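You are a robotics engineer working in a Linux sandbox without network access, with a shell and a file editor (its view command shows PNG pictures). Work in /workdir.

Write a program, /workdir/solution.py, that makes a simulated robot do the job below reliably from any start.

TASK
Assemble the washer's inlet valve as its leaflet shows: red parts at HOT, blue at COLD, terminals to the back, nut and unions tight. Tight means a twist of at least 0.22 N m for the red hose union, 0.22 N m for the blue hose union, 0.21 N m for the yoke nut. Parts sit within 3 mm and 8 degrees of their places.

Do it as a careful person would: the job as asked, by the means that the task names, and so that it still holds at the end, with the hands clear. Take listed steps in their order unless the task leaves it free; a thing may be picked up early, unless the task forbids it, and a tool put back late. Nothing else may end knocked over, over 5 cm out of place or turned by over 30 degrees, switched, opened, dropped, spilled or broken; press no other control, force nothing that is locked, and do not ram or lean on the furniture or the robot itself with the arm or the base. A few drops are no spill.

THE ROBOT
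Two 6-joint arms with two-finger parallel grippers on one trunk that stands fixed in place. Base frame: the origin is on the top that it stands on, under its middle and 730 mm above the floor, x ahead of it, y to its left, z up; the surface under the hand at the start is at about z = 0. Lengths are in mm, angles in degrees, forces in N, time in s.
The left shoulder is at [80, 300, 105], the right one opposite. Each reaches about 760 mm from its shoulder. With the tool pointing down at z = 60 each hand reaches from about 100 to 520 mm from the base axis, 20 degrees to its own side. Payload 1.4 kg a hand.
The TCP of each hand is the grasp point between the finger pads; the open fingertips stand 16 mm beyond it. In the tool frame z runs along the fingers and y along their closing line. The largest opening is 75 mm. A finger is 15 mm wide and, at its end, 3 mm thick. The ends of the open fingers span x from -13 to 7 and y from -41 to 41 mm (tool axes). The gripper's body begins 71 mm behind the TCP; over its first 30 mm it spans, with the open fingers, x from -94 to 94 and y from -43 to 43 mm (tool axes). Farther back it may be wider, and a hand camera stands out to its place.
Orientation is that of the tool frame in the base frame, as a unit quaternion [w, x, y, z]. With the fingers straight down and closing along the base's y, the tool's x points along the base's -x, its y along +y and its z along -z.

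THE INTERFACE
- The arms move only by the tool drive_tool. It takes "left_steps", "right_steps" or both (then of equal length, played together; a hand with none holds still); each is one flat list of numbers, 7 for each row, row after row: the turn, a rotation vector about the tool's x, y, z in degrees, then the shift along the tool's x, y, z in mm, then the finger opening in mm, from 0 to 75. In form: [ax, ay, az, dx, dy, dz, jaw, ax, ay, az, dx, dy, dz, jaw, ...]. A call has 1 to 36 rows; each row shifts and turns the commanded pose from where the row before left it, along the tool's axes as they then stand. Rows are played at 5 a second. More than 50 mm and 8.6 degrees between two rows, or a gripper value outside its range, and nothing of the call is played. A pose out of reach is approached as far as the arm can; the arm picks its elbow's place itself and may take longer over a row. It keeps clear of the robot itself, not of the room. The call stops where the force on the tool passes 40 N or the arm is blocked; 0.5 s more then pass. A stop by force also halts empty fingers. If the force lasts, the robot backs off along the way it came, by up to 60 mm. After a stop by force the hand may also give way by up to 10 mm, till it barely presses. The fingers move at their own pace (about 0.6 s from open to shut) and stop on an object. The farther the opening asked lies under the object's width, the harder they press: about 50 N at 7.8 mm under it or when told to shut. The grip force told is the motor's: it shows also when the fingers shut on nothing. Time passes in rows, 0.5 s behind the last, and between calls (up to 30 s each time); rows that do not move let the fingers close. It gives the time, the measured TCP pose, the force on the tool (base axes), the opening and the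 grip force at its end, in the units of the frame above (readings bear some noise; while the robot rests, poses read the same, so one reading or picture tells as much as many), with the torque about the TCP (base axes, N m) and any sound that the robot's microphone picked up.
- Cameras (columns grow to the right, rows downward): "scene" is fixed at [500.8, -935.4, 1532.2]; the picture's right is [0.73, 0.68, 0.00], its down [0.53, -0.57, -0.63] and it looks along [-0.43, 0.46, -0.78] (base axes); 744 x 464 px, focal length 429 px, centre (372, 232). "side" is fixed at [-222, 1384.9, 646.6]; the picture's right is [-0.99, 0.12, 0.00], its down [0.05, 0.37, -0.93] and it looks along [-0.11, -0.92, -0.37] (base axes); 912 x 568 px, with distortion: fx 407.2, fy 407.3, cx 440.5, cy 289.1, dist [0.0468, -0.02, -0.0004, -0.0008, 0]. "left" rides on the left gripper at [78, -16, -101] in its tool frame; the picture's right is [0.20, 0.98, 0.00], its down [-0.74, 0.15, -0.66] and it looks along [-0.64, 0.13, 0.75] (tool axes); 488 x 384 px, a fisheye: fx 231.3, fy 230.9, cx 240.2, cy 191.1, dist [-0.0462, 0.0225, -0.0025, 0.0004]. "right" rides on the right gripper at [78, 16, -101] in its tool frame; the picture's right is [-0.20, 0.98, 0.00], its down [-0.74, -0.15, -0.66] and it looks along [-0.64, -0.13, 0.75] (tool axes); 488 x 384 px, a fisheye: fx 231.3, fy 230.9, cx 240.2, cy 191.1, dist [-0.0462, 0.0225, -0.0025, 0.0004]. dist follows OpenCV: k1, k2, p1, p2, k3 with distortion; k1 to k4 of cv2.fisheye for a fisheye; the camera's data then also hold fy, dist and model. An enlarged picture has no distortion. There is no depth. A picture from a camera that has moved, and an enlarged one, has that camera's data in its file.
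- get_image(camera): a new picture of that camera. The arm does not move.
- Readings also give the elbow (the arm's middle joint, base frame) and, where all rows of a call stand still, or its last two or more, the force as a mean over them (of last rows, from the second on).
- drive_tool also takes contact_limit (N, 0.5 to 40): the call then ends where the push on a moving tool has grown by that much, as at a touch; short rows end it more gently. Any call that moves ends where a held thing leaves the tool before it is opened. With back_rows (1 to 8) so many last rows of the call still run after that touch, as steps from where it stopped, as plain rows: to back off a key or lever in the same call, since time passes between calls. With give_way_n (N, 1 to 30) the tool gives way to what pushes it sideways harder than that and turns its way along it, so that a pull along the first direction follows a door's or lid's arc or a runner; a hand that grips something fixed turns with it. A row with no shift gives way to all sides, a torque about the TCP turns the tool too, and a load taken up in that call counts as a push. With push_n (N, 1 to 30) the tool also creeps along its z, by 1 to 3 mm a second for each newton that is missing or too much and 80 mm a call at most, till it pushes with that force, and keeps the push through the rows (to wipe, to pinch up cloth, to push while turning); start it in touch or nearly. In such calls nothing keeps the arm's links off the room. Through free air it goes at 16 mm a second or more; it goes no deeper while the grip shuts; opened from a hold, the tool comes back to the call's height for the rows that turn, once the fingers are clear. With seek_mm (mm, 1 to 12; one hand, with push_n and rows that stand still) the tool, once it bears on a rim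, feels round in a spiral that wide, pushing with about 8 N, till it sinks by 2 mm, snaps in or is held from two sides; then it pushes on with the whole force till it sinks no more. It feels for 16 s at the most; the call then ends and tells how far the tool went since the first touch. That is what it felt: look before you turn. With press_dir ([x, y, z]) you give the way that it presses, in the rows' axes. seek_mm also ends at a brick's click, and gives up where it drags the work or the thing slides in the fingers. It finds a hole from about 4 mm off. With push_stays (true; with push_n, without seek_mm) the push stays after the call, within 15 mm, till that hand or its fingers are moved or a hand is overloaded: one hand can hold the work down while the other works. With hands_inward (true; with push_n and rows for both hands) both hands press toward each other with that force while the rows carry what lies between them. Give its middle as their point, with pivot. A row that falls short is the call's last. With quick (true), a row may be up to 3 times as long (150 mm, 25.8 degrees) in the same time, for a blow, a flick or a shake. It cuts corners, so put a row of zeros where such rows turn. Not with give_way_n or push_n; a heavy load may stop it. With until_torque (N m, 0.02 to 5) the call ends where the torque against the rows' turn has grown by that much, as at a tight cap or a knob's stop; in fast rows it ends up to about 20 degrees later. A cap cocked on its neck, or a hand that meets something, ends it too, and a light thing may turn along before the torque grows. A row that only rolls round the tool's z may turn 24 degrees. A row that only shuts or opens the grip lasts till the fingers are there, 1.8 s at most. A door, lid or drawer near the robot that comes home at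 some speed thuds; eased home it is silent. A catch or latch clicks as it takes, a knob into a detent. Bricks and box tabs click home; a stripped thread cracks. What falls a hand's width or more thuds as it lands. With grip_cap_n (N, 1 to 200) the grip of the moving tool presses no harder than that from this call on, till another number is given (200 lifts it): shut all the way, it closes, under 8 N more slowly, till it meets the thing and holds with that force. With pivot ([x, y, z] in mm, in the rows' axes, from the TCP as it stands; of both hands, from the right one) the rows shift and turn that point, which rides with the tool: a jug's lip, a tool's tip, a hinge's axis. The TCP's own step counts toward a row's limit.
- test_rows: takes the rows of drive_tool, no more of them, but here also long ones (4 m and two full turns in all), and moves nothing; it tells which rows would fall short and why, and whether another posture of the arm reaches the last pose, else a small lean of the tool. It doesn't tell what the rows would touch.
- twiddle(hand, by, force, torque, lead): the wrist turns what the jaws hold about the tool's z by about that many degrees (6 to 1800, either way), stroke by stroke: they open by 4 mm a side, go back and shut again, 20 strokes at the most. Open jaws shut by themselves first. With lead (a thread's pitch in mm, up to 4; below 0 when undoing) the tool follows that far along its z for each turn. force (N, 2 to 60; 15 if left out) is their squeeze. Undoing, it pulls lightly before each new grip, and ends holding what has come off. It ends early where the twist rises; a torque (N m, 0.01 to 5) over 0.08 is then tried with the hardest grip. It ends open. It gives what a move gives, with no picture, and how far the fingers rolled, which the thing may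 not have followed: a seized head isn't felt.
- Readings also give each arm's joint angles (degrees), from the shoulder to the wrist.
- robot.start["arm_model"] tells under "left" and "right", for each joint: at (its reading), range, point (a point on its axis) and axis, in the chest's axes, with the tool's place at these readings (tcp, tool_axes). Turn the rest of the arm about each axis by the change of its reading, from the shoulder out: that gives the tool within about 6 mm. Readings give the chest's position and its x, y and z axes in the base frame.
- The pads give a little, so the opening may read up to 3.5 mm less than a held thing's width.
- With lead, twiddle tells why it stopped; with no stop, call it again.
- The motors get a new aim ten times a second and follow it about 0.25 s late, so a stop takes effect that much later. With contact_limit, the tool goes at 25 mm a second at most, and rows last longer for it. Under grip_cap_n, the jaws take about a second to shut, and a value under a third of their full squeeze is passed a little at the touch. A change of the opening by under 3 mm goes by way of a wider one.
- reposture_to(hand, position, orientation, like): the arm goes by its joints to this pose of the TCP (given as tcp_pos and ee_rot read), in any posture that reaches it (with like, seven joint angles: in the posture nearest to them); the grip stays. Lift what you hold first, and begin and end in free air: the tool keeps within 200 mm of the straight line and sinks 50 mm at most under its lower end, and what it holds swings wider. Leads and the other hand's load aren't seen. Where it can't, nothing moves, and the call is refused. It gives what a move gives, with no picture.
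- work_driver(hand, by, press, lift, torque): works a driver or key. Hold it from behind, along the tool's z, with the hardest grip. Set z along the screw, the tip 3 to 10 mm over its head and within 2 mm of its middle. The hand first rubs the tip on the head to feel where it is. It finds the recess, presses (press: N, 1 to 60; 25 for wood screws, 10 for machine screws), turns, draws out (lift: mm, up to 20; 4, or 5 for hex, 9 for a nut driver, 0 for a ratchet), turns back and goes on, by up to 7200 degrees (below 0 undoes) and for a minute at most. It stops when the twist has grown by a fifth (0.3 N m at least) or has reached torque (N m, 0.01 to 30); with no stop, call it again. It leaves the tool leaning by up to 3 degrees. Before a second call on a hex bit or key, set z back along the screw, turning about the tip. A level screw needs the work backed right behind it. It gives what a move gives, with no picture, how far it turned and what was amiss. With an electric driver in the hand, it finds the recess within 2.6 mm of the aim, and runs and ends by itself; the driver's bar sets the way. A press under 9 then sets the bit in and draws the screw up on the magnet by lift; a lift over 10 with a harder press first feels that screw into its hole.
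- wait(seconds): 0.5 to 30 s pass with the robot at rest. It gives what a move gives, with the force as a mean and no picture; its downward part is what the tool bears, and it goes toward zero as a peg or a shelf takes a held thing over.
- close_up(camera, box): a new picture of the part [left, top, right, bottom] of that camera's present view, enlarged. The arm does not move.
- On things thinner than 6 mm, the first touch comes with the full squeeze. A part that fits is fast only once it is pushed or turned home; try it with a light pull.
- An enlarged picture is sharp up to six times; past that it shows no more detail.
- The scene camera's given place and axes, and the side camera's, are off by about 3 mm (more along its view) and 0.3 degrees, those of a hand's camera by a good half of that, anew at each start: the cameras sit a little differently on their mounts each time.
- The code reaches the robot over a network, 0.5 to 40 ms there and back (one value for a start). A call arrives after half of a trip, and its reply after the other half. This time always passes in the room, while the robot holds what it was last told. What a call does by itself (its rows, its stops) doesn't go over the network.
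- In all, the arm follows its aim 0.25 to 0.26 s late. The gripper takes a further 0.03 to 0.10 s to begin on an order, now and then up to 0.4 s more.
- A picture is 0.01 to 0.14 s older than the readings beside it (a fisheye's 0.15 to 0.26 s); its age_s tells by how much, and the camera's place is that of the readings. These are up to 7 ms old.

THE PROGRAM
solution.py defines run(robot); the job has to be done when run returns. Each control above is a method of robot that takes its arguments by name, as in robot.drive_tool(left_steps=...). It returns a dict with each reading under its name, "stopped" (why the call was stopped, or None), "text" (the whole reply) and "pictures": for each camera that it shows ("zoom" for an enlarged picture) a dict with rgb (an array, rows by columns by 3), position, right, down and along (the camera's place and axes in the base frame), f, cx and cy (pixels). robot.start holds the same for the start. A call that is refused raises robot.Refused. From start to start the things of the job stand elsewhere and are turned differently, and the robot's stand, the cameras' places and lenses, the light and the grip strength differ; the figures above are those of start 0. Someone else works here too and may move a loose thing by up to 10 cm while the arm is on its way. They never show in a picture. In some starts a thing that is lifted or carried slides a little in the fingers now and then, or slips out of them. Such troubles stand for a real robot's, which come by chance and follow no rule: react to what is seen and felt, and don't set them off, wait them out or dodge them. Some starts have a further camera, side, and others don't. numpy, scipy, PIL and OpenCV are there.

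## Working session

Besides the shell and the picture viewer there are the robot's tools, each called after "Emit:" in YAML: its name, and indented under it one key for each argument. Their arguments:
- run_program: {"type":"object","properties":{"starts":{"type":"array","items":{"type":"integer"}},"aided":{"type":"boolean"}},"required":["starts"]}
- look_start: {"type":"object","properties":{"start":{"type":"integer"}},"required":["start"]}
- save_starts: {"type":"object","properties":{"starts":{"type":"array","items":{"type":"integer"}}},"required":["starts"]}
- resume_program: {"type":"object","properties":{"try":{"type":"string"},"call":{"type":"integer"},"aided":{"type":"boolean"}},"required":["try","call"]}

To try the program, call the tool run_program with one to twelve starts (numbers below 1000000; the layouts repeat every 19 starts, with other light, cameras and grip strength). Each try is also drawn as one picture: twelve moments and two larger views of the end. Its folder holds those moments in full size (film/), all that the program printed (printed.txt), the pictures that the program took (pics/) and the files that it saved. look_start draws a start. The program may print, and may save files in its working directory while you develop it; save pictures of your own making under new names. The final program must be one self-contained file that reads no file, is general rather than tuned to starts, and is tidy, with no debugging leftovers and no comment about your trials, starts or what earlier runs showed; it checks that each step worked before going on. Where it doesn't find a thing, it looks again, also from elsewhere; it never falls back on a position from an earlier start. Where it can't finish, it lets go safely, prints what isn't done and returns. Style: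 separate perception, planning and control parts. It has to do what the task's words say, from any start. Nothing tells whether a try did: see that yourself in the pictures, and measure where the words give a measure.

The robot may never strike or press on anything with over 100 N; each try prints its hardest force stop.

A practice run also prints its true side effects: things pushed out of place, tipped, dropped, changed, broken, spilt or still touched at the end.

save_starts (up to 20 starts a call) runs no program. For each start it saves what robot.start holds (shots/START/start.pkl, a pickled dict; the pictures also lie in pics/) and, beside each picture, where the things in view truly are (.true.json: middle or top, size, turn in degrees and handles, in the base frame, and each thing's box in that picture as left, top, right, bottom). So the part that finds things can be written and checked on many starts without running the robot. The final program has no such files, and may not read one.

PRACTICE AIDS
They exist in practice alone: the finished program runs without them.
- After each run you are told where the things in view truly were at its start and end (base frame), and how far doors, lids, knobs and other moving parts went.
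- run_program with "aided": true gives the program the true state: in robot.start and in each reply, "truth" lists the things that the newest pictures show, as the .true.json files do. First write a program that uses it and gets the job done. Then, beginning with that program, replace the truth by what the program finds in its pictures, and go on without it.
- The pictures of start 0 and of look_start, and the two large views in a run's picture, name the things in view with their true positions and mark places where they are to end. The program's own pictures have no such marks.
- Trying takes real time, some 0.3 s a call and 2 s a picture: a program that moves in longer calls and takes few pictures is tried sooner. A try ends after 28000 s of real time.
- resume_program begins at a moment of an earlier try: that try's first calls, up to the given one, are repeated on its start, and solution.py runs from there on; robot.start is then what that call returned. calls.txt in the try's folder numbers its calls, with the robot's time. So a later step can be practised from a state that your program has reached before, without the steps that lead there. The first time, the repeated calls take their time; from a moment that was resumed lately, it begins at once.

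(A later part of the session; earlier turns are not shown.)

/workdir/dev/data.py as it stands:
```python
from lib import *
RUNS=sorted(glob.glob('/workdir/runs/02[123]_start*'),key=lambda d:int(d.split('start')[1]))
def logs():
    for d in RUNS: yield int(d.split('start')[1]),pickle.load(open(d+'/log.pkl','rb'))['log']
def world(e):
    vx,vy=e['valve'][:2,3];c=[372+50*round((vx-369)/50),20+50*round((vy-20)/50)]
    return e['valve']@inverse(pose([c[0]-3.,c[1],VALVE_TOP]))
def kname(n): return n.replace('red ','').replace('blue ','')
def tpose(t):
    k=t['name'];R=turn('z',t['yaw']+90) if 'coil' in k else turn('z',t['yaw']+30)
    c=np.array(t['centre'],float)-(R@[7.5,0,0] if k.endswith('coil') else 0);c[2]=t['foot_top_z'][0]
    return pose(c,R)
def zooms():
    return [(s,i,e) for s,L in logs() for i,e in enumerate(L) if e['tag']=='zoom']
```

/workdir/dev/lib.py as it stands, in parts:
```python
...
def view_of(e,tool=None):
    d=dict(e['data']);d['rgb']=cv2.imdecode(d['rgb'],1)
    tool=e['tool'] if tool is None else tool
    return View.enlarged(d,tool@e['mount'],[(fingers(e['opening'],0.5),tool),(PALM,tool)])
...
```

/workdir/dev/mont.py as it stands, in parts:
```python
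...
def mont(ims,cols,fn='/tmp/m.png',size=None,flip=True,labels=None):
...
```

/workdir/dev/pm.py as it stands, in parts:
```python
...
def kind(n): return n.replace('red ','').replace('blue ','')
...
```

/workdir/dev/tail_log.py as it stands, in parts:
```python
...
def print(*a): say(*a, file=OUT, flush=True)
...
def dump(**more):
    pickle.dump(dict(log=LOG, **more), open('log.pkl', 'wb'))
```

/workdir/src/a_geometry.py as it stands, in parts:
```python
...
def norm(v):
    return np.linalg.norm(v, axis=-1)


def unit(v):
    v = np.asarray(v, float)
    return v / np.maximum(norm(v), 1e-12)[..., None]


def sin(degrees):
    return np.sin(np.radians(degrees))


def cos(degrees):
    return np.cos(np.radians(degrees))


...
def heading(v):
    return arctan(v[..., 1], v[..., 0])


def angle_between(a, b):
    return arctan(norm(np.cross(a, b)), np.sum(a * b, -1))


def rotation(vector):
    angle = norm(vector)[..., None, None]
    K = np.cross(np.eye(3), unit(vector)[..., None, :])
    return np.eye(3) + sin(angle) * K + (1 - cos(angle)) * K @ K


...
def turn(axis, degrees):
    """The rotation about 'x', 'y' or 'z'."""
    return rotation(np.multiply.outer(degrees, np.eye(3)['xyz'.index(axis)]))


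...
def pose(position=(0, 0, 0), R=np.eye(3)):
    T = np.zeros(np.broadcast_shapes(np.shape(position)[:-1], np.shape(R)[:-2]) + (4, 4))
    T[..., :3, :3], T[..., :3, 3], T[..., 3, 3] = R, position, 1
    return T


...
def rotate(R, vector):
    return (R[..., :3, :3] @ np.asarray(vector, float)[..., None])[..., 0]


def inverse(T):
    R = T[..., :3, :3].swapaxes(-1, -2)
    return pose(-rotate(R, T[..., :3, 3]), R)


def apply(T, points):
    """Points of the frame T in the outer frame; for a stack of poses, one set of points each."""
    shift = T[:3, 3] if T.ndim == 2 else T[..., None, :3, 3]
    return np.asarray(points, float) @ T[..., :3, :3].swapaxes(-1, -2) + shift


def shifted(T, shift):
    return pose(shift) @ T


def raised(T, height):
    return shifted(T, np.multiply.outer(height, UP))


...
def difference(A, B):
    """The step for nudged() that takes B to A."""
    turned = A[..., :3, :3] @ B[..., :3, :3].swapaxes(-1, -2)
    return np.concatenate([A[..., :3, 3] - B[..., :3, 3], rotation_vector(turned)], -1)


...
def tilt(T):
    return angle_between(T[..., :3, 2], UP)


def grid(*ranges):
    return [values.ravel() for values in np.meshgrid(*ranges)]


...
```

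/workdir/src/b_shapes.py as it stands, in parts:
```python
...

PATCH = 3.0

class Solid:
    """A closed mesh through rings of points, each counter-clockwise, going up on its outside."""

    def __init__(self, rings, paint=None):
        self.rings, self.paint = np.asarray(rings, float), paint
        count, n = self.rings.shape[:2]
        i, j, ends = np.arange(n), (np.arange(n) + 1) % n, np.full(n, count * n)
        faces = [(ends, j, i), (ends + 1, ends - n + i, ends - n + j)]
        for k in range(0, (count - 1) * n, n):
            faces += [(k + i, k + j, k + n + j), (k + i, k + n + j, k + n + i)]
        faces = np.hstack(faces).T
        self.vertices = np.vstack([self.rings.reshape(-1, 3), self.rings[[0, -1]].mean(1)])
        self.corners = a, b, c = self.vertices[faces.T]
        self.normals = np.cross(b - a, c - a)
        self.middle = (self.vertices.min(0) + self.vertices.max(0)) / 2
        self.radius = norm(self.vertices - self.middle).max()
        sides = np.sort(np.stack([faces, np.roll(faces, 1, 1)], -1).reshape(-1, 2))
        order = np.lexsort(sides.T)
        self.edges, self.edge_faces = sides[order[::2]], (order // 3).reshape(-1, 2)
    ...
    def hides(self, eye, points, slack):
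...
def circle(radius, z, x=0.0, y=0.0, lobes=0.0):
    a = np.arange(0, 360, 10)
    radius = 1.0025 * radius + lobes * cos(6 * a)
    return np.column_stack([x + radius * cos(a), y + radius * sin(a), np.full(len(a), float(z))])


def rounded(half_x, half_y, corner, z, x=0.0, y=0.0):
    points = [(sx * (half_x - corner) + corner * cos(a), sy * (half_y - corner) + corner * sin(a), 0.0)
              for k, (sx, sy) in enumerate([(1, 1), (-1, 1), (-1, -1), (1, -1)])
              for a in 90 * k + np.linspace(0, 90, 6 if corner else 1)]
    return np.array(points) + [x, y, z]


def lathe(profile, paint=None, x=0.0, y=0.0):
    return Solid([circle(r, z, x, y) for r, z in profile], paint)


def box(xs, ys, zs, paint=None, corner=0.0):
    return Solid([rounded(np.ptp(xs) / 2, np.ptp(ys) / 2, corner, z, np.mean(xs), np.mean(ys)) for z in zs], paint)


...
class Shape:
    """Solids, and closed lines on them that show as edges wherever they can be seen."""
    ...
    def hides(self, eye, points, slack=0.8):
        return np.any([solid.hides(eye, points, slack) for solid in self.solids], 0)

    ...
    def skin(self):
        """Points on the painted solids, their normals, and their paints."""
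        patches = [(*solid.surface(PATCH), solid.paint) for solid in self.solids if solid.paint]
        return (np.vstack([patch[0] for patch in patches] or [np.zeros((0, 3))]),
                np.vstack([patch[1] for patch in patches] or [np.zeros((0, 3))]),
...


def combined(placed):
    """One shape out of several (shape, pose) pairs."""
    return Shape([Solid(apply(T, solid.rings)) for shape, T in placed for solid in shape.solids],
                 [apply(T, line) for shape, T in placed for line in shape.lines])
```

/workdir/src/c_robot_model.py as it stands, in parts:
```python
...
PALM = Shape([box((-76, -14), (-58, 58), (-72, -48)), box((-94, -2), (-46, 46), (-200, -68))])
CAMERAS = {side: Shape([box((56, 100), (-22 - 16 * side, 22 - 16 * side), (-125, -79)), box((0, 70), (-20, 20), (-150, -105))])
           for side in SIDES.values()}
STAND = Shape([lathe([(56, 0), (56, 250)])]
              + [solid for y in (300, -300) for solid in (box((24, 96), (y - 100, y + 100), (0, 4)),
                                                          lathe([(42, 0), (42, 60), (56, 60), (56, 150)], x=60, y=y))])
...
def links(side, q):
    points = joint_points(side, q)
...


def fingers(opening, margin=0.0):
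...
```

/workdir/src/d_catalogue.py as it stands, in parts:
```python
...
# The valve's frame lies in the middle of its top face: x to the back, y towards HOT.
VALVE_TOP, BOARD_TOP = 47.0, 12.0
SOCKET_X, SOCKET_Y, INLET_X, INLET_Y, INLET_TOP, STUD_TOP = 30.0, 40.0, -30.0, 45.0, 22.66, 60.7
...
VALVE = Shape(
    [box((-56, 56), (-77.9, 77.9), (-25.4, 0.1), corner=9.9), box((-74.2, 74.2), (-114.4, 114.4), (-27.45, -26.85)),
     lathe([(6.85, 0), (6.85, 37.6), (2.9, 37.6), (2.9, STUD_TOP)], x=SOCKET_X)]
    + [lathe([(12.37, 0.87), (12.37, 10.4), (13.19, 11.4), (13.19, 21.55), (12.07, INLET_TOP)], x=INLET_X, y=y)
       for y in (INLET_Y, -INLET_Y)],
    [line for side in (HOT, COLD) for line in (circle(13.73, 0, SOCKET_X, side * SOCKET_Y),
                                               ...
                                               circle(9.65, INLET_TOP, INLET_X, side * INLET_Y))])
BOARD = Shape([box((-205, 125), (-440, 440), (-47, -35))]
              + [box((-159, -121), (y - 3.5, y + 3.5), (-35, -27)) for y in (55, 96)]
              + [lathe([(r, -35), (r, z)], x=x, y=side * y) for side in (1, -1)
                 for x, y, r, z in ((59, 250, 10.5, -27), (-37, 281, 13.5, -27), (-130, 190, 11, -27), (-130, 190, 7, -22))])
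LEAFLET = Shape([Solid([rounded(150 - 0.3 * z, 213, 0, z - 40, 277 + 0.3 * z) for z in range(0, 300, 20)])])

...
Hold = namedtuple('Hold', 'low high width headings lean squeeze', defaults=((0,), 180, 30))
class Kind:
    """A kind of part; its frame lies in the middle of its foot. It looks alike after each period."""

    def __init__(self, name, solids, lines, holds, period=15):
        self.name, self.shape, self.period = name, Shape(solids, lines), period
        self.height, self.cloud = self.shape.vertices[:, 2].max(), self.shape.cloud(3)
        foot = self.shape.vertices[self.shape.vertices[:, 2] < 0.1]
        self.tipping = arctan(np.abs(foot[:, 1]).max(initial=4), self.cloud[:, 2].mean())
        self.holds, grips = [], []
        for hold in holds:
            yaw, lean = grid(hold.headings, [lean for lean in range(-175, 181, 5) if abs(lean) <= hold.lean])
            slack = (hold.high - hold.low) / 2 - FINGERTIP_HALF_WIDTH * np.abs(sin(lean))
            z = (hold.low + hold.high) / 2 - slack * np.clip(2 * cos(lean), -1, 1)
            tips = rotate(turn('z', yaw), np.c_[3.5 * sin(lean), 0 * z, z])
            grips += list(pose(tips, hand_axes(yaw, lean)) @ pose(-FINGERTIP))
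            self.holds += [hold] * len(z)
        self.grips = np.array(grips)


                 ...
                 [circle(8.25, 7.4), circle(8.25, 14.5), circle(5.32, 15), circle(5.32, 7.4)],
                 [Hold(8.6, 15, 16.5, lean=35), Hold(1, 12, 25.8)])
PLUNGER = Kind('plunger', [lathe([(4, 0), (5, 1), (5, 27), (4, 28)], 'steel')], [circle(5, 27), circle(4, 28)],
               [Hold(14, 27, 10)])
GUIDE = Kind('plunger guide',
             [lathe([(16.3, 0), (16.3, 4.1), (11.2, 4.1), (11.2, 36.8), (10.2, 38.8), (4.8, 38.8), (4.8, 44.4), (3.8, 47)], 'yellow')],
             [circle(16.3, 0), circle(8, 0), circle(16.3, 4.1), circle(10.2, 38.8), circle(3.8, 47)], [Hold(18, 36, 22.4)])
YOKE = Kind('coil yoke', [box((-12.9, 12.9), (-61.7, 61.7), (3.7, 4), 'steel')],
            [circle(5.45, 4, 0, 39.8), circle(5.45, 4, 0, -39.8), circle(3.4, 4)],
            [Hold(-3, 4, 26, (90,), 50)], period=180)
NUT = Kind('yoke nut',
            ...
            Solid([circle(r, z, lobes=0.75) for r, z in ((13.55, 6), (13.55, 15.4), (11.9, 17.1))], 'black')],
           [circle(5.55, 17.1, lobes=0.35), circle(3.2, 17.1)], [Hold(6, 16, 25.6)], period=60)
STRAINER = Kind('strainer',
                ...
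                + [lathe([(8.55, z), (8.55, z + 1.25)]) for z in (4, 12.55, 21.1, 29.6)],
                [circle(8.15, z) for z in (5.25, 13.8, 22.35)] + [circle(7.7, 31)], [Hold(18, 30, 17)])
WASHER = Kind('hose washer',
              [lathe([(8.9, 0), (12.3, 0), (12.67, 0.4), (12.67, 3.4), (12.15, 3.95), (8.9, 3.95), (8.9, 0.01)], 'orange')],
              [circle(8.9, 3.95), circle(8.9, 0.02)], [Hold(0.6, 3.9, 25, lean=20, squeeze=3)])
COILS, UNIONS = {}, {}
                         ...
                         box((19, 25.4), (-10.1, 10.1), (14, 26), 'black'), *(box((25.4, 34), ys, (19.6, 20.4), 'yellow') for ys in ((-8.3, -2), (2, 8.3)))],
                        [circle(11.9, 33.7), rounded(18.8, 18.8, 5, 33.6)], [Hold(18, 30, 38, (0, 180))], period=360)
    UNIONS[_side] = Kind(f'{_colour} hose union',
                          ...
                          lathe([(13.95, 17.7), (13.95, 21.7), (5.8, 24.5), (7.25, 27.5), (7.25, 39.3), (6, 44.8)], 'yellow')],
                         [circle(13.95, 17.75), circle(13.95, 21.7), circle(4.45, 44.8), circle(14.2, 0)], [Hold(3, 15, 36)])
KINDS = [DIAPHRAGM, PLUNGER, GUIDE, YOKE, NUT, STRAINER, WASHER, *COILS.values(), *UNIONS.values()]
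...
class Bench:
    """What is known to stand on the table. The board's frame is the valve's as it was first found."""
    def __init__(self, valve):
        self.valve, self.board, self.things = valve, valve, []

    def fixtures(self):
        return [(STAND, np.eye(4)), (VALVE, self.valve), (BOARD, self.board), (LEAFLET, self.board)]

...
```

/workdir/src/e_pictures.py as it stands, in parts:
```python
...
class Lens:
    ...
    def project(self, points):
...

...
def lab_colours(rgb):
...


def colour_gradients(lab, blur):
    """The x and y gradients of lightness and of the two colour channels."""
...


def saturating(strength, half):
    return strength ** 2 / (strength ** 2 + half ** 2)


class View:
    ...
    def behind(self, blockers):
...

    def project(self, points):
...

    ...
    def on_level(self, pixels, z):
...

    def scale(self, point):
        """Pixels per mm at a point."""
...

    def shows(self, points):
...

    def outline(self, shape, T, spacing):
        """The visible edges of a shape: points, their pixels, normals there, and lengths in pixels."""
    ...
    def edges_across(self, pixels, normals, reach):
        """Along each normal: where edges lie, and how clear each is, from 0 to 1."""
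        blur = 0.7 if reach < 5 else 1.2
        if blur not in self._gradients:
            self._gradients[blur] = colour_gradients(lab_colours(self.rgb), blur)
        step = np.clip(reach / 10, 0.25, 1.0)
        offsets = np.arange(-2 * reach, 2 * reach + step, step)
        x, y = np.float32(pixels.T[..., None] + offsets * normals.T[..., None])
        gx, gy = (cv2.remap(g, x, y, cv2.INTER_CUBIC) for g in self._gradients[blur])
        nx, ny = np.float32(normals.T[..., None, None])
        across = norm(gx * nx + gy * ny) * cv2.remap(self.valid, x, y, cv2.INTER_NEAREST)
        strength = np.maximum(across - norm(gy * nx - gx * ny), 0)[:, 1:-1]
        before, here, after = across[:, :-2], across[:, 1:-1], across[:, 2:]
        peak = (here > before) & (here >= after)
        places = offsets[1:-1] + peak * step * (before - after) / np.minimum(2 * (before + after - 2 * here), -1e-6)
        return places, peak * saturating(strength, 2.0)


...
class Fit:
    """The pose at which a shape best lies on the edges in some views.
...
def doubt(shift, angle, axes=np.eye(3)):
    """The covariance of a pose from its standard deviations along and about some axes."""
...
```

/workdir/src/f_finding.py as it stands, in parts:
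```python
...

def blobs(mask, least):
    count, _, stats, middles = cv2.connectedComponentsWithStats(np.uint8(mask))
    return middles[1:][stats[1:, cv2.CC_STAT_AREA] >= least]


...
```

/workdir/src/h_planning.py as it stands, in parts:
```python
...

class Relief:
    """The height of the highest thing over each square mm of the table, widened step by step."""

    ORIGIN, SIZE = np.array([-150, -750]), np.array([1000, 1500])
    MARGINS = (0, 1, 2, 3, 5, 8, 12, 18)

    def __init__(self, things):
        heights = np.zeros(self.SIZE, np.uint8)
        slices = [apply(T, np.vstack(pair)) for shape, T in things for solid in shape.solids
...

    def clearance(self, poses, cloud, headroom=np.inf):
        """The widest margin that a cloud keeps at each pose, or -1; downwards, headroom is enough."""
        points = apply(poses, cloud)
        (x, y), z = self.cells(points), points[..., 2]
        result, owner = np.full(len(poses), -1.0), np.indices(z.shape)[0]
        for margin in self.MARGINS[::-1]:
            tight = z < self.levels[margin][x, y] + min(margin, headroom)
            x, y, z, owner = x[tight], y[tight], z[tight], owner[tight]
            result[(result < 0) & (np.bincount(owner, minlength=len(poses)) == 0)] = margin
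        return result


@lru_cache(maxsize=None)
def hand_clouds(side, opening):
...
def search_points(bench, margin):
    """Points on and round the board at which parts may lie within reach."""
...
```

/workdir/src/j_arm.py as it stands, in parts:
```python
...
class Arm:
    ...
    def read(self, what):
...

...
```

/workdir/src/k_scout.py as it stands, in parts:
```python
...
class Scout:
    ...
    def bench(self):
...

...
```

```bash
cd /workdir; python3 - <<'E'
import re
p='src/b_shapes.py';s=open(p).read()
s=s.replace('''    """A closed mesh through rings of points, each counter-clockwise, going up on its outside."""

    def __init__(self, rings, paint=None):
        self.rings, self.paint = np.asarray(rings, float), paint
        count, n = self.rings.shape[:2]
        i, j, ends = np.arange(n), (np.arange(n) + 1) % n, np.full(n, count * n)
        faces = [(ends, j, i), (ends + 1, ends - n + i, ends - n + j)]
        for k in range(0, (count - 1) * n, n):
            faces += [(k + i, k + j, k + n + j), (k + i, k + n + j, k + n + i)]
''','''    """A mesh through rings of points, each counter-clockwise, going up on its outside.

    It is closed by two caps or, if hollow, by joining the last ring to the first.
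    """

    def __init__(self, rings, paint=None, hollow=False):
        self.rings, self.paint, self.hollow = np.asarray(rings, float), paint, hollow
        count, n = self.rings.shape[:2]
        i, j, ends = np.arange(n), (np.arange(n) + 1) % n, np.full(n, count * n)
        faces = [] if hollow else [(ends, j, i), (ends + 1, ends - n + i, ends - n + j)]
        for ring in range(count if hollow else count - 1):
            low, high = ring * n, (ring + 1) % count * n
            faces += [(low + i, low + j, high + j), (low + i, high + j, high + i)]
''')
s=s.replace('''def lathe(profile, paint=None, x=0.0, y=0.0):
    return Solid([circle(r, z, x, y) for r, z in profile], paint)''','''def lathe(profile, paint=None, x=0.0, y=0.0, hollow=False):
    return Solid([circle(r, z, x, y) for r, z in profile], paint, hollow)''')
s=s.replace("Solid(apply(T, solid.rings)) for","Solid(apply(T, solid.rings), hollow=solid.hollow) for")
# move Relief here
h=open('src/h_planning.py').read()
a=h.index('class Relief:');b=h.index('@lru_cache')
relief=h[a:b];h=h[:a]+h[b:];open('src/h_planning.py','w').write(h)
relief=relief.replace('''    def clearance(self''','''    def heights_near(self, point, radius):
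        x, y = self.cells(point + np.c_[np.column_stack(grid(*[np.arange(-radius, radius + 1)] * 2)), np.zeros((2 * radius + 1) ** 2)])
        return set(self.levels[0][x, y].tolist())

    def clearance(self''').replace('''        x, y = self.cells(point + np.c_[np.column_stack(grid(*[np.arange(-radius, radius + 1)] * 2)), np.zeros((2 * radius + 1) ** 2)])
        return set(self.levels[0][x, y].tolist())''','''        (left, right), (front, back) = self.cells(point + np.array([[-radius], [radius]]))
        return set(self.levels[0][left:right + 1, front:back + 1].ravel().tolist())''')
s=s.rstrip()+'\n\n\n'+relief
open(p,'w').write(s)

p='src/d_catalogue.py';s=open(p).read()
s=s.replace("(8.9, 3.95), (8.9, 0.01)], 'orange')]","(8.9, 3.95)], 'orange', hollow=True)]")
s=s.replace('''    """A kind of part; its frame lies in the middle of its foot. It looks alike after each period."""

    def __init__(self, name, solids, lines, holds, period=15):
        self.name, self.shape, self.period = name, Shape(solids, lines), period
''','''    """A kind of part; its frame lies in the middle of its foot.

    rests: the tilts at which it can lie on a level; period: the spin after which it looks alike.
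    """

    def __init__(self, name, solids, lines, holds, rests, period=15):
        self.name, self.shape, self.rests, self.period = name, Shape(solids, lines), rests, period
''')
s=s.replace("Hold(1, 12, 25.8)])","Hold(1, 12, 25.8)], (0, 122, 180))").replace("[Hold(14, 27, 10)])","[Hold(14, 27, 10)], (0, 90))").replace("[Hold(18, 36, 22.4)])","[Hold(18, 36, 22.4)], (0, 98))")
s=s.replace("(90,), 50)], period=180","(90,), 50)], (0,), period=180").replace("[Hold(6, 16, 25.6)], period","[Hold(6, 16, 25.6)], (0, 55, 90, 180), period")
s=s.replace("[Hold(18, 30, 17)])","[Hold(20, 30, 17)], (0, 90, 180))").replace("squeeze=3)])","squeeze=3)], (0,))").replace("(0, 180))], period=360","(0, 180))], (0, 90), period=360").replace("[Hold(3, 15, 36)])","[Hold(3, 15, 36)], (0, 113))")
s=s.replace('''BOARD = Shape([box((-205, 125), (-440, 440), (-47, -35))]
              + [box((-159, -121), (y - 3.5, y + 3.5), (-35, -27)) for y in (55, 96)]
              + [lathe([(r, -35), (r, z)], x=x, y=side * y) for side in (1, -1)
                 for x, y, r, z in ((59, 250, 10.5, -27), (-37, 281, 13.5, -27), (-130, 190, 11, -27), (-130, 190, 7, -22))])
''','''BOARD = Shape([box((-205, 125), (-440, 440), (-47, -35))], [rounded(165, 440, 0, -35, x=-40)])
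RESTS = Shape([box((-159, -121), (y - 3.5, y + 3.5), (-35, -27)) for y in (55, 96)]
              + [lathe([(r, -35), (r, z)], x=x, y=side * y) for side in (1, -1)
                 for x, y, r, z in ((59, 250, 10.5, -27), (-37, 281, 13.5, -27), (-130, 190, 11, -27), (-130, 190, 7, -22))])
''')
s=s.replace("(BOARD, self.board), (LEAFLET","(BOARD, self.board), (RESTS, self.board), (LEAFLET")
s=s.replace('''        self.valve, self.board, self.things = valve, valve, []
''','''        self.valve, self.board, self.things = valve, valve, []
        self.ground = Relief(self.fixtures())
''')
s=s.replace("VALVE_TOP, BOARD_TOP = 47.0, 12.0","VALVE_TOP, BOARD_TOP, REST_TOP = 47, 12, 20")
open(p,'w').write(s)
E
cat > /tmp/new.py <<'E'
# Each paint as the logarithms of its red and of its blue over its green.
PAINTS = {'wood': (0.24, -0.33), 'grey': (0.03, -0.03), 'yellow': (0.25, -0.75), 'orange': (0.62, -0.54),
          'red': (0.85, -0.2), 'blue': (-0.3, 0.4)}


class Clues:
    """A view's edges by direction, and its paints, on a grid of cells; known outlines are left out."""

    CELL, RIM, DIRECTIONS = 0.7, 80, np.arange(0, 180, 15)

    def __init__(self, view, point, known=()):
        self.view, self.cell = view, self.CELL * view.scale(point)
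        rgb, valid = (cv2.resize(image, None, fx=1 / self.cell, fy=1 / self.cell, interpolation=cv2.INTER_AREA)
                      for image in (view.rgb, view.valid))
        gx, gy = colour_gradients(lab_colours(rgb), 0.7)
        across = np.float32([norm(gx * cos(a) + gy * sin(a)) for a in self.DIRECTIONS])
        self.size, counted = np.array(valid.shape[::-1]), np.array([valid] * len(across))
        for shape, T in known:
            _, pixels, normals, _ = view.outline(shape, T, 1.5)
            for cell, direction in zip(self.cells(pixels).tolist(), self.directions(normals)):
                for k in range(direction - 2, direction + 3):
                    cv2.circle(counted[k % len(counted)], cell, 5, 0, -1)
        self.edges = saturating(np.maximum(across - 1.5 * np.roll(across, 6, 0), 0), 1.5) * counted
        logs, brightness = np.log(cv2.GaussianBlur(rgb, (0, 0), 0.7) + 6.0), rgb.max(-1)
        nearest = norm((logs[..., ::2] - logs[..., 1:2])[:, :, None] - list(PAINTS.values())).argmin(-1)
        self.paints = {name: nearest == k for k, name in enumerate(PAINTS)}
        grey, dark = self.paints['grey'], brightness < 0.5 * np.percentile(brightness, 75)
        self.paints.update(black=dark, grey=grey & ~dark, steel=grey & (brightness > 40))
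        layers = [*enumerate(self.edges - 0.25 * counted), *((name, (mask - 0.7) * valid) for name, mask in self.paints.items())]
        self.layers = {key: np.pad(np.float32(layer), self.RIM) for key, layer in layers}

    def cells(self, pixels):
        return np.clip((pixels + 0.5) / self.cell, 0, self.size - 1).astype(int)

    def directions(self, normals):
        return np.round(heading(normals) / 15).astype(int) % len(self.DIRECTIONS)

    def patches(self, shape, T):
        """Cells, paints and areas of a shape's visible skin. Steel mirrors its surroundings unless it faces up."""
        points, normals, paints = shape.skin
        eye = apply(inverse(T), self.view.eye)
        facing = np.sum(normals * unit(eye - points), 1)
        seen = (facing > 0.3) & ((paints != 'steel') | (rotate(T, normals)[:, 2] > 0.8))
        seen[seen] = ~shape.hides(eye, points[seen]) & self.view.shows(apply(T, points[seen]))
        return self.cells(self.view.project(apply(T, points[seen]))), paints[seen], facing[seen] * PATCH ** 2

    def likeness(self, shape, T):
        """The share of a shape's skin that shows the right paint."""
        cells, paints, areas = self.patches(shape, T)
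        return np.dot([self.paints[paint][y, x] for (x, y), paint in zip(cells, paints)], areas) / max(areas.sum(), 1)

    def painted_area(self, paint, point, radius):
        (x, y), (rows, columns) = self.cells(self.view.project(point)), np.indices(self.size[::-1])
        return self.paints[paint][np.hypot(columns - x, rows - y) < radius / self.CELL].sum() * self.CELL ** 2

    def slide(self, shape, T, reach):
        """The evidence for a shape at its best place on the same level within reach, and its pose there."""
        view, reach = self.view, min(int(reach / self.CELL), self.RIM)
        _, pixels, normals, lengths = view.outline(shape, T, 2.5)
        cells, paints, areas = self.patches(shape, T)
        total = np.zeros((2 * reach + 1, 2 * reach + 1), np.float32)
        for (x, y), key, weight in zip(np.vstack([self.cells(pixels), cells]) + self.RIM, [*self.directions(normals), *paints],
                                       np.float32(np.r_[lengths / self.cell * self.CELL, 0.1 * areas])):
            total += weight * self.layers[key][y - reach:y + reach + 1, x - reach:x + reach + 1]
        middle, (row, column) = apply(T, shape.middle), np.unravel_index(total.argmax(), total.shape)
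        place = view.on_level(view.project(middle) + self.cell * np.array([column - reach, row - reach]), middle[2])
        return total.max(), shifted(T, place - middle)

    def busy_pixels(self):
        """Pixels round which edges run in more than one direction, the busiest first."""
        sums = np.array([cv2.GaussianBlur(np.maximum(layer - 0.3, 0), (0, 0), 5 / self.CELL) for layer in np.float32(self.edges)])
        busy = sums.sum(0) - np.abs(np.tensordot(np.exp(2j * np.radians(self.DIRECTIONS)), sums, 1))
        rows, columns = np.nonzero((busy > BUSY) & (busy == cv2.dilate(busy, np.ones((21, 21)))))
        self.busy = np.sort(busy[rows, columns])[::-1]
        return (np.c_[columns, rows][np.argsort(-busy[rows, columns])] + 0.5) * self.cell - 0.5


BUSY = 0.05


def attitudes(kind, tilts):
    """Poses of a part that cover all its looks at some tilts, each with its lowest point at height 0."""
    spins = np.arange(0, kind.period, min(15, 400 / kind.shape.radius) if kind.period > 15 else 15)
    poses = pose(R=np.array([rotation(tilt * np.array([cos(a), sin(a), 0])) @ turn('z', b) for tilt in tilts
                             for a in np.linspace(0, 360, int(sin(tilt) * 20) + 1, endpoint=False) for b in spins]))
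    return raised(poses, -apply(poses, kind.shape.vertices)[..., 2].min(1))


def supported(kind, T, level, ground):
    """Whether there is ground at this level under a part's lowest points."""
    vertices = apply(T, kind.shape.vertices)
    foot = vertices[vertices[:, 2] < vertices[:, 2].min() + 1]
    return level in ground.heights_near(foot.mean(0), 3 + 0.7 * norm(foot - foot.mean(0)).max())


Finding = namedtuple('Finding', 'evidence kind pose score likeness')


def find_kind(clues, kind, point, reach, ground):
    """The likeliest pose of a part of this kind near a point, standing, lying or leaning on a ledge; or None."""
    view, shape = clues.view, kind.shape
    levels = ground.heights_near(point, reach + 15) & {0, BOARD_TOP, REST_TOP, VALVE_TOP}
    guesses = []
    for level in levels:
        leans = [lean for lean in (20, 42) if level < max(levels) and sin(lean) * shape.radius < 20]
        for T in raised(attitudes(kind, [*kind.rests, *leans]), level):
            middle = apply(T, shape.middle)
            evidence, T = clues.slide(shape, shifted(T, view.on_level(view.project(point), middle[2]) - middle), reach)
            if supported(kind, T, level, ground):
                guesses.append((evidence, T))
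    findings = []
    guesses.sort(key=lambda guess: -guess[0])
    for _, T in guesses[:4] + [guess for guess in guesses[4:] if tilt(guess[1]) < 1][:1]:
        standing = tilt(T) < 1
        fit = Fit(shape, T, [view], doubt((3, 3, 1), (0.3, 0.3, 8) if standing else 4), (2, 1, 0.6, 0.4))
        evidence = clues.slide(shape, fit.pose, 0)[0] * (1.15 if standing else 1)
        findings.append(Finding(evidence, kind, fit.pose, fit.score, clues.likeness(shape, fit.pose)))
    return max(findings, key=lambda finding: finding.evidence, default=None)
E
python3 - <<'E'
p='/workdir/src/f_finding.py';s=open(p).read()
s=s.replace("def blobs(",open('/tmp/new.py').read()+"\n\ndef blobs(")
open(p,'w').write(s)
E
cd dev; cat > det.py <<'E'
from data import *
KN={k.name:k for k in KINDS}
MAIN={k:max(set(k.shape.skin[2]),key=list(k.shape.skin[2]).count) for k in KINDS}
def candidates(v,P,bench,kinds=KINDS):
    c=Clues(v,P,[(BOARD,bench.board),(VALVE,bench.valve)]);out=[]
    for k in kinds:
        if c.painted_area(MAIN[k],P,k.shape.radius+10)<0.15*k.shape.radius**2: continue
        f=find_kind(c,k,P,8+.7*k.shape.radius,bench.ground)
        if f: out.append((f.evidence,k.name,f.score,f.likeness,f.pose))
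    return sorted(out,key=lambda o:-o[0])
if __name__=='__main__':
    Z=pickle.load(open('/tmp/Z.pkl','rb'));G=pickle.load(open('/tmp/G.pkl','rb'));res=[];part=int(sys.argv[1]);rng=np.random.default_rng(0)
    for n,T,sc in G[part::2]:
        s,i,e=Z[n];t=e['thing'];k=KN[t['name']];v=view_of(e);P=apply(T,k.shape.middle)+rng.normal(0,3,3);b=Bench(e['valve'])
        t0=time.time();out=candidates(v,P,b);res.append((n,T,out,time.time()-t0))
    pickle.dump(res,open(f'/tmp/res{part}.pkl','wb'))
E
cat > w5.py <<'E'
from det import *
Z=pickle.load(open('/tmp/Z.pkl','rb'));res=sum([pickle.load(open(f'/tmp/res{p}.pkl','rb')) for p in(0,1)],[])
import collections;S=collections.defaultdict(list);N=collections.defaultdict(list);bad=0
for n,T,out,dt in res:
    s,i,e=Z[n];t=e['thing'];k=KN[t['name']]
    others=[(x['thing']['name'],apply(world(x),x['thing']['centre'])) for s2,_,x in Z if s2==s and x is not e]
    out=[o for o in out if not any(o[1]==nm and norm(apply(o[4],KN[nm].shape.middle)-P)<14 for nm,P in others)]
    for o in out: (S if o[1]==t['name'] else N)[kname(o[1])].append([o[0],o[2],o[3]])
    mine=[o for o in out if o[1]==t['name']]
    out=[o for o in out if o[2]>.33 and o[3]>.65 and (o[1]!='coil yoke' or o[2]>.5)]
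    good=out and out[0][1]==t['name'] and norm(apply(out[0][4],k.shape.middle)-apply(T,k.shape.middle))<7 and (angle_between(out[0][4][:3,2],T[:3,2])<12) and (k.period<360 or abs(difference(out[0][4],T)[5])<10)
    if not good and bad<25: bad+=1;print(n,s,t['name'],t['tilt'],[(o[1],round(o[0]),round(float(o[2]),2),round(float(o[3]),2),round(tilt(o[4])),round(norm(o[4][:3,3]-T[:3,3]))) for o in out[:1]+mine])
for k in S: print(f'{k:14} pos',*np.percentile(S[k],[0,10,50],axis=0).T,'neg',*(np.percentile(N[k],[50,90,100],axis=0).T if N[k] else ''))
print(np.percentile([r[3] for r in res],[50,90,100]))
E
export OMP_NUM_THREADS=1 OPENBLAS_NUM_THREADS=1; (python3 det.py 0 & python3 det.py 1; wait); python3 w5.py
```

```text
28 1 strainer 0 [('strainer', 90, 0.47, 1.0, 0, 12), ('strainer', 90, 0.47, 1.0, 0, 12)]
31 1 red coil 20 [('red coil', 239, 0.68, 1.0, 20, 0), ('red coil', 239, 0.68, 1.0, 20, 0)]
33 2 plunger 0 [('plunger', 38, 0.5, 0.6, 0, 0)]
67 4 yoke nut 0 [('coil yoke', 162, 0.62, 0.99, 0, 76), ('yoke nut', 128, 0.69, 0.92, 1, 1)]
87 5 blue coil 0 [('blue coil', 360, 0.83, 0.96, 0, 0), ('blue coil', 360, 0.83, 0.96, 0, 0)]
91 5 red coil 0 [('red coil', 316, 0.22, 0.93, 1, 15)]
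103 6 strainer 0 [('strainer', 150, 0.32, 1.0, 0, 4)]
160 10 red coil 0 [('red coil', 369, 0.79, 0.97, 1, 0), ('red coil', 369, 0.79, 0.97, 1, 0)]
162 10 plunger 0 [('diaphragm', 42, 0.37, 1.0, 128, 50), ('plunger', 24, 0.54, 1.0, 0, 0)]
170 10 plunger guide 0 [('plunger guide', 185, 0.62, 0.42, 0, 0)]
194 12 hose washer 0 [('hose washer', 183, 0.65, 0.98, 18, 5), ('hose washer', 183, 0.65, 0.98, 18, 5)]
219 13 hose washer 0 [('hose washer', 131, 0.69, 0.99, 1, 7), ('hose washer', 131, 0.69, 0.99, 1, 7)]
270 16 plunger 0 [('plunger', 32, 0.37, 1.0, 0, 16), ('plunger', 32, 0.37, 1.0, 0, 16)]
46 2 plunger 0 [('plunger', 20, 0.24, 0.0, 45, 36)]
68 4 plunger 0 [('diaphragm', 33, 0.35, 0.74, 46, 19), ('plunger', 21, 0.36, 1.0, 93, 37)]
70 4 strainer 0 [('strainer', 88, 0.51, 1.0, 0, 11), ('strainer', 88, 0.51, 1.0, 0, 11)]
76 4 hose washer 0 [('hose washer', 170, 0.77, 1.0, 14, 3), ('hose washer', 170, 0.77, 1.0, 14, 3)]
82 5 hose washer 0 [('hose washer', 166, 0.41, 0.98, 26, 5), ('hose washer', 166, 0.41, 0.98, 26, 5)]
92 5 plunger 0 [('plunger', 39, 0.39, 1.0, 26, 14), ('plunger', 39, 0.39, 1.0, 26, 14)]
108 6 hose washer 0 [('hose washer', 189, 0.8, 0.98, 13, 3), ('hose washer', 189, 0.8, 0.98, 13, 3)]
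138 8 plunger guide 0 [('plunger guide', 155, 0.41, 1.0, 0, 11), ('plunger guide', 155, 0.41, 1.0, 0, 11)]
206 12 hose washer 0 [('hose washer', 127, 0.74, 0.93, 0, 7), ('hose washer', 127, 0.74, 0.93, 0, 7)]
241 15 strainer 90 [('strainer', 67, 0.39, 1.0, 85, 33), ('strainer', 67, 0.39, 1.0, 85, 33)]
283 17 plunger 0 [('plunger', 19, 0.22, 1.0, 91, 29)]
plunger guide  pos [116.97 145.2  170.29] [0.4  0.42 0.52] [0.42 0.89 0.98] neg [ 67.69 120.22 158.7 ] [0.18 0.25 0.32] [0.57 0.69 0.91]
coil yoke      pos [244.48 260.28 302.15] [0.51 0.56 0.8 ] [0.92 0.95 0.96] neg [ 34.76  84.49 161.8 ] [0.2  0.36 0.93] [0.99 1.   1.  ]
diaphragm      pos [ 64.65  96.38 154.02] [0.61 0.64 0.69] [0.79 0.82 0.86] neg [ 30.26 122.44 140.91] [0.26 0.47 0.73] [0.25 0.88 1.  ]
plunger        pos [19.21 24.61 41.1 ] [0.22 0.36 0.51] [0.  0.8 1. ] neg [22.26 45.98 61.88] [0.26 0.37 0.56] [0.21 1.   1.  ]
yoke nut       pos [ 64.17  74.74 117.81] [0.54 0.68 0.74] [0.83 0.84 0.88] neg [38.04 66.83 88.06] [0.28 0.39 0.52] [0.37 0.77 0.98]
hose union     pos [179.54 219.32 247.89] [0.45 0.53 0.61] [0.77 0.85 0.89] neg [47.9  62.72 68.59] [0.16 0.2  0.29] [0.85 0.98 1.  ]
hose washer    pos [126.61 159.87 178.26] [0.41 0.63 0.74] [0.92 0.96 1.  ] neg [19.22 42.04 78.78] [0.17 0.26 0.37] [0.07 0.24 0.47]
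coil           pos [185.2  227.47 349.74] [0.22 0.51 0.66] [0.72 0.83 0.93] neg [-7.52  7.19 13.38] [0.14 0.21 0.24] [0.35 0.44 0.6 ]
strainer       pos [ 57.2   84.65 132.77] [0.32 0.4  0.54] [0.95 1.   1.  ] neg [ 46.12 116.04 181.98] [0.17 0.26 0.45] [0.31 0.86 1.  ]
[ 2.04  9.24 16.42]
```

```bash
cd /workdir; sed -i 's/peak \* saturating(strength, 2.0)/peak * saturating(strength, FAINT)/; s/^def saturating/FAINT = 2.0\n\n\ndef saturating/' src/e_pictures.py; sed -i 's/0), 1.5) \* counted/0), FAINT2) * counted/; s/^BUSY = 0.05/BUSY, FAINT2 = 0.05, 1.5/; s/(1.15 if standing/(1.3 if standing/' src/f_finding.py; sed -i 's/^PATCH = 3.0/PATCH = 2.5/' src/b_shapes.py; cd dev; cat > w6.py <<'E'
import lib
from det import *
Z=pickle.load(open('/tmp/Z.pkl','rb'));G=pickle.load(open('/tmp/G.pkl','rb'));B={}
for a,b in eval(sys.argv[1]):
    lib.FAINT,lib.FAINT2=a,b;pos=[];neg=[];rng=np.random.default_rng(0)
    for n,T,sc in G:
        s,i,e=Z[n];t=e['thing'];k=KN[t['name']]
        if k is not PLUNGER and n%4: continue
        v=view_of(e);P=apply(T,k.shape.middle)+rng.normal(0,3,3);bn=B.get(s) or B.setdefault(s,Bench(e['valve']))
        f=find_kind(Clues(v,P,[(BOARD,bn.board),(VALVE,bn.valve)]),PLUNGER,P,16,bn.ground)
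        if not f: continue
        if k is PLUNGER: pos.append([f.evidence,f.score,f.likeness,norm(f.pose[:3,3]-T[:3,3])<7 and tilt(f.pose)<5])
        elif f.likeness>.6: neg.append([f.evidence,f.score,f.likeness])
    pos=np.array(pos);ok=pos[:,3]>0
    print(a,b,ok.sum(),len(pos),'pos',*np.percentile(pos[ok,:3],[0,10,50],axis=0).T,'neg',len(neg),*np.percentile(neg,[50,90,100],axis=0).T[:2],flush=True)
E
export OMP_NUM_THREADS=1 OPENBLAS_NUM_THREADS=1; (python3 w6.py '[(2,1.5),(1.2,1.5),(1.2,1)]' & python3 w6.py '[(.8,1),(.8,.6),(.5,.6)]'; wait)
```

```text
2 1.5 35 37 pos [23.53 32.56 47.4 ] [0.34 0.4  0.51] [0.75 0.93 1.  ] neg 25 [15.7  48.25 68.84] [0.26 0.36 0.46]
0.8 1 34 37 pos [29.88 41.83 57.49] [0.39 0.5  0.67] [0.75 0.91 1.  ] neg 22 [21.44 50.61 72.29] [0.32 0.4  0.49]
1.2 1.5 32 37 pos [27.24 35.57 48.84] [0.42 0.48 0.62] [0.75 0.89 1.  ] neg 26 [14.62 46.14 68.86] [0.28 0.38 0.48]
0.8 0.6 34 37 pos [36.88 51.71 65.8 ] [0.39 0.5  0.67] [0.75 0.91 1.  ] neg 20 [31.34 52.57 74.56] [0.33 0.4  0.49]
1.2 1 34 37 pos [30.46 42.13 57.42] [0.42 0.48 0.61] [0.75 0.91 1.  ] neg 21 [21.43 50.58 72.27] [0.31 0.39 0.48]
0.5 0.6 34 37 pos [36.55 51.81 65.32] [0.4  0.53 0.71] [0.75 0.91 1.  ] neg 20 [31.59 54.62 74.54] [0.34 0.41 0.49]
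```

```bash
cd /workdir; python3 - <<'E'
p='src/e_pictures.py';s=open(p).read()
s=s.replace("FAINT = 2.0\n\n\ndef saturating(strength, half):\n    return strength ** 2 / (strength ** 2 + half ** 2)","def clarity(gradient):\n    \"\"\"How clear an edge is, from 0 to 1.\"\"\"\n    return gradient ** 2 / (gradient ** 2 + 1)").replace("saturating(strength, FAINT)","clarity(strength)")
open(p,'w').write(s)
p='src/f_finding.py';s=open(p).read()
s=s.replace("saturating(np.maximum(across - 1.5 * np.roll(across, 6, 0), 0), FAINT2)","clarity(np.maximum(across - 1.5 * np.roll(across, 6, 0), 0))").replace("BUSY, FAINT2 = 0.05, 1.5","BUSY = 0.05")
open(p,'w').write(s)
E
cd dev; cat > w7.py <<'E'
from det import *
Z=pickle.load(open('/tmp/Z.pkl','rb'));part=int(sys.argv[1]);out=[]
for s,L in logs():
    if s%2!=part: continue
    things=[(x['thing']['name'],apply(world(x),x['thing']['centre'])) for s2,_,x in Z if s2==s];b=None
    for i,e in enumerate(L):
        if e['tag']!='survey': continue
        b=b or Bench(e['valve']);oq,ot,oo=e['other']
        v=view_of(e).behind([(fingers(oo,.5),ot),(PALM,ot),(CAMERAS[-e['side']],ot),(links(-e['side'],oq),np.eye(4)),(links(e['side'],e['q']),np.eye(4)),(STAND,np.eye(4))])
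        c=Clues(v,e['args'][0],[(BOARD,b.board),(VALVE,b.valve),(RESTS,b.board)]+v.blockers[:1])
        px=c.busy_pixels();P=v.on_level(px,25);sp=search_points(b,80)
        ok=v.behind([(LEAFLET,b.board),(VALVE,b.valve),(fingers(e['opening'],1.5),e['tool'])]).shows(v.on_level(px,12))&(norm(P[:,None,:2]-sp[:,:2]).min(1)<25)
        for p,u,bz in zip(P[ok],px[ok],c.busy[ok]):
            d=[norm(np.cross(Q-v.eye,unit(p-v.eye)))-KN[n].shape.radius for n,Q in things];j=np.argmin(d)
            out.append((s,i,u,bz,things[j][0] if d[j]<3 else None,j,apply(inverse(b.board),p)))
pickle.dump(out,open(f'/tmp/c{part}.pkl','wb'))
E
cat > w8.py <<'E'
from det import *
import collections
C=sum([pickle.load(open(f'/tmp/c{p}.pkl','rb')) for p in(0,1)],[]);best=collections.defaultdict(float)
for s,i,u,bz,n,j,p in C:
    if n: best[s,j,kname(n)]=max(best[s,j,kname(n)],bz)
print(len(best))
for k in set(k[2] for k in best): print(k,np.sort([v for kk,v in best.items() if kk[2]==k])[:5])
F=[c for c in C if not c[4]]
for th in(.05,.08,.1,.12,.15,.2): print(th,sum(c[3]>th for c in F)/19)
F=[c for c in F if c[3]>.1];LG=dict(logs());ims=[];lab=[]
for s,i,u,bz,n,j,p in F[::max(1,len(F)//48)][:48]:
    v=view_of(LG[s][i]);ims.append(cv2.getRectSubPix(v.rgb*v.valid[...,None],(120,120),tuple(map(float,u))));lab.append(f'{bz:.2f} {p[0]:.0f},{p[1]:.0f}')
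mont(ims,12,size=130,labels=lab)
E
export OMP_NUM_THREADS=1 OPENBLAS_NUM_THREADS=1; time (python3 w7.py 0 & python3 w7.py 1; wait); python3 w8.py
```

```text
real	1m46.983s
user	1m50.097s
sys	0m18.594s
Traceback (most recent call last):
  File "/workdir/dev/w8.py", line 3, in <module>
    C=sum([pickle.load(open(f'/tmp/c{p}.pkl','rb')) for p in(0,1)],[]);best=collections.defaultdict(float)
                       ~~~~^^^^^^^^^^^^^^^^^^^^^^^
FileNotFoundError: [Errno 2] No such file or directory: '/tmp/c0.pkl'
```

View /tmp/m.png

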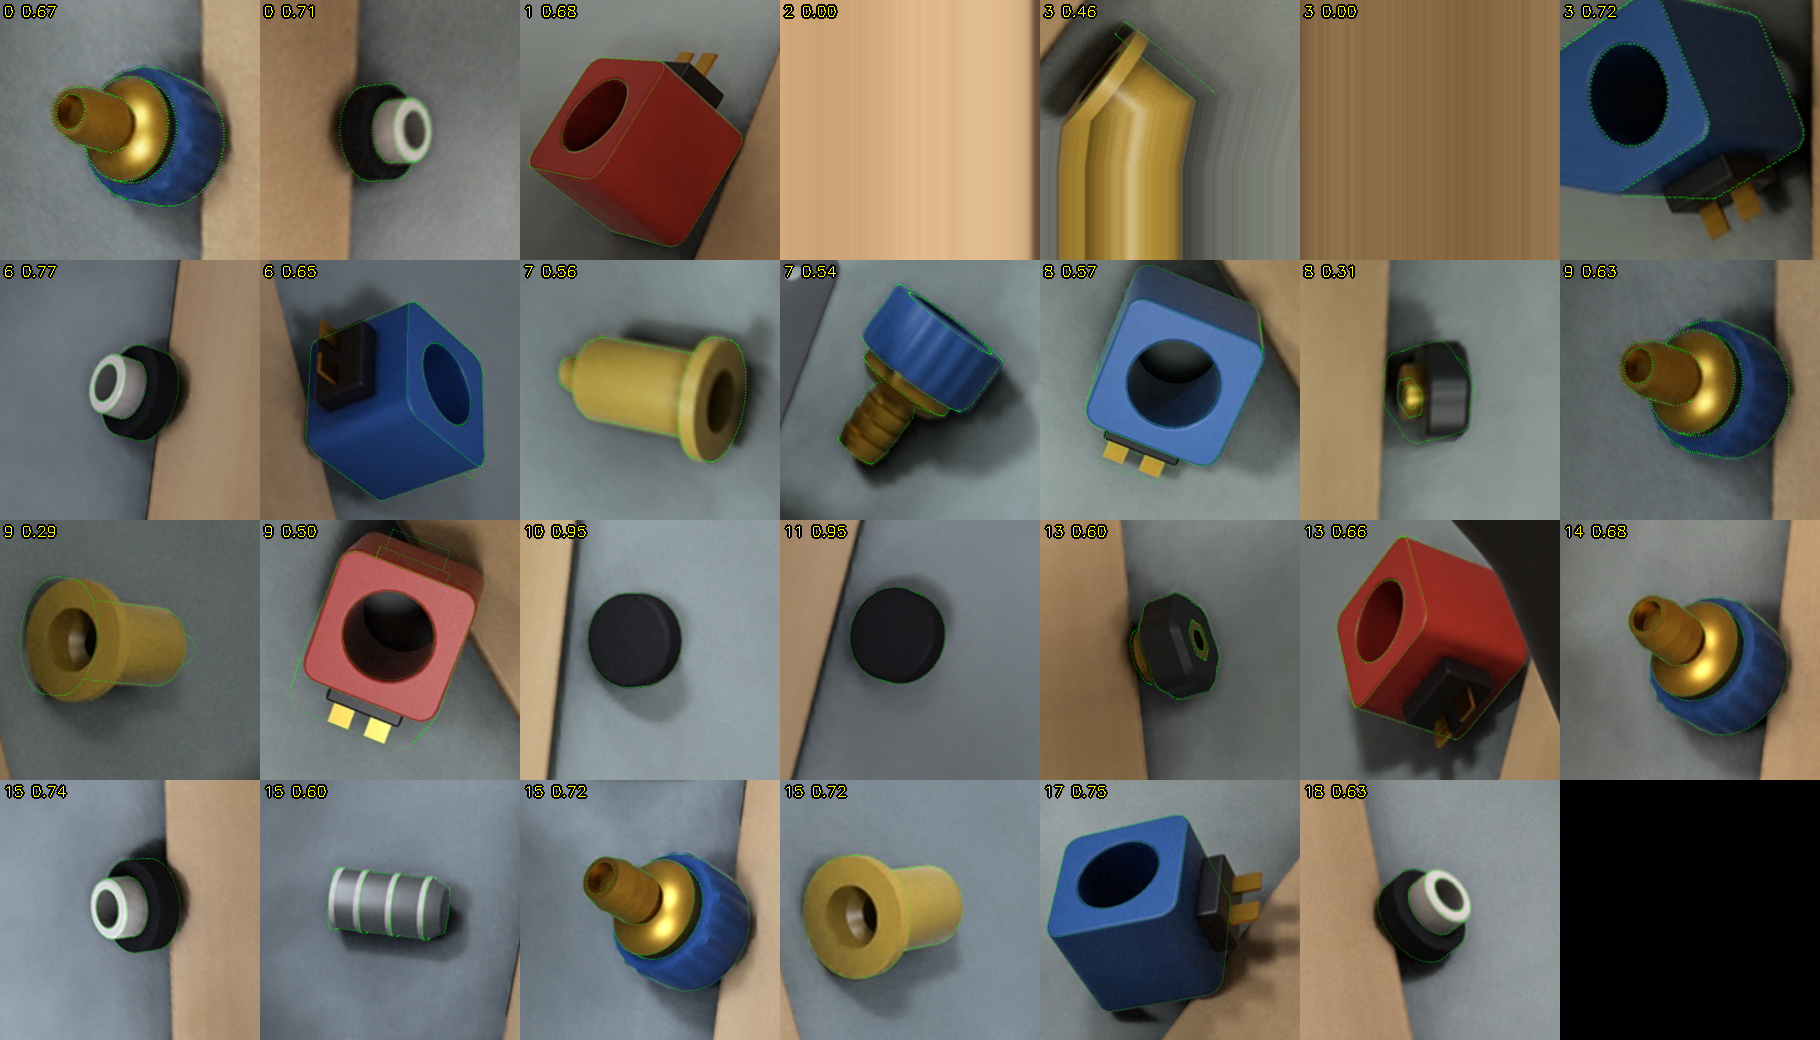

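```bash
cd /workdir/dev; rm -f /tmp/m.png; export OMP_NUM_THREADS=1 OPENBLAS_NUM_THREADS=1; free -m; cat > w9.py <<'E'
from det import *
R=[]
for s,L in logs():
    for i,e in enumerate(L):
        if e['tag']=='survey':
            v=view_of(e);R.append((max(v.rgb.shape)/v.scale(e['args'][0]),v.scale(e['args'][0]),*v.rgb.shape[:2],s,i))
print(np.array(sorted(R)[-4:]),np.array(sorted(R)[:2]))
E
python3 w9.py; (ulimit -v 3000000; python3 w7.py 0 2>&1 | tail -8)
```

```text
               total        used        free      shared  buff/cache   available
Mem:            3984         323        3243          13         637        3661
Swap:              0           0           0
[[1777.08    0.28  490.    490.      4.     60.  ]
 [1777.54    0.28  490.    490.      1.     59.  ]
 [1778.98    0.28  490.    490.     16.     40.  ]
 [1795.46    0.27  490.    490.      1.     31.  ]] [[294.36   1.74 507.   512.    14.    43.  ]
 [295.83   1.74 515.   498.    12.    55.  ]]
              ~~~~^^^^^^^^^^^^^^^^^^^^^^^^^^^^^^^^^^^^^^^^^^^^^^^^^^^^^^^^^^^^^^^^^^^^^^^
  File "/workdir/src/a_geometry.py", line 19, in norm
    return np.linalg.norm(v, axis=-1)
           ~~~~~~~~~~~~~~^^^^^^^^^^^^
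    return sqrt(add.reduce(s, axis=axis, keepdims=keepdims))
                ~~~~~~~~~~^^^^^^^^^^^^^^^^^^^^^^^^^^^^^^^^^
numpy._core._exceptions._ArrayMemoryError: Unable to allocate 295. MiB for an array with shape (2538, 2538, 6) and data type float64
```

```bash
cd /workdir/dev; export OMP_NUM_THREADS=1 OPENBLAS_NUM_THREADS=1; cat >> w9.py <<'E'
print(np.percentile([r[1] for r in R],[0,1,5,10,25,50,90]))
E
python3 w9.py | tail -1; sed -i "s/^        c=Clues(v,e/        if v.scale(e['args'][0])<.8: continue\n&/" w7.py; time (python3 w7.py 0 & python3 w7.py 1; wait); python3 w8.py
```

```text
[0.27 0.28 0.99 1.26 1.41 1.51 1.69]
303
hose washer [0.43 0.49 0.49 0.49 0.49]
diaphragm [0.48 0.59 1.33 1.52 1.65]
plunger [0.33 0.72 0.73 0.73 0.76]
coil [0.84 0.9  0.97 0.98 1.  ]
hose union [1.28 1.34 1.35 1.4  1.41]
plunger guide [0.88 0.92 0.93 0.96 0.97]
coil yoke [1.08 1.12 1.14 1.15 1.16]
yoke nut [1.1  1.21 1.44 1.69 1.71]
strainer [0.71 0.72 0.72 0.83 0.85]
0.05 120.21052631578948
0.08 85.42105263157895
0.1 73.73684210526316
0.12 64.52631578947368
0.15 57.21052631578947
0.2 50.36842105263158
real	1m24.753s
user	2m29.493s
sys	0m9.712s
```

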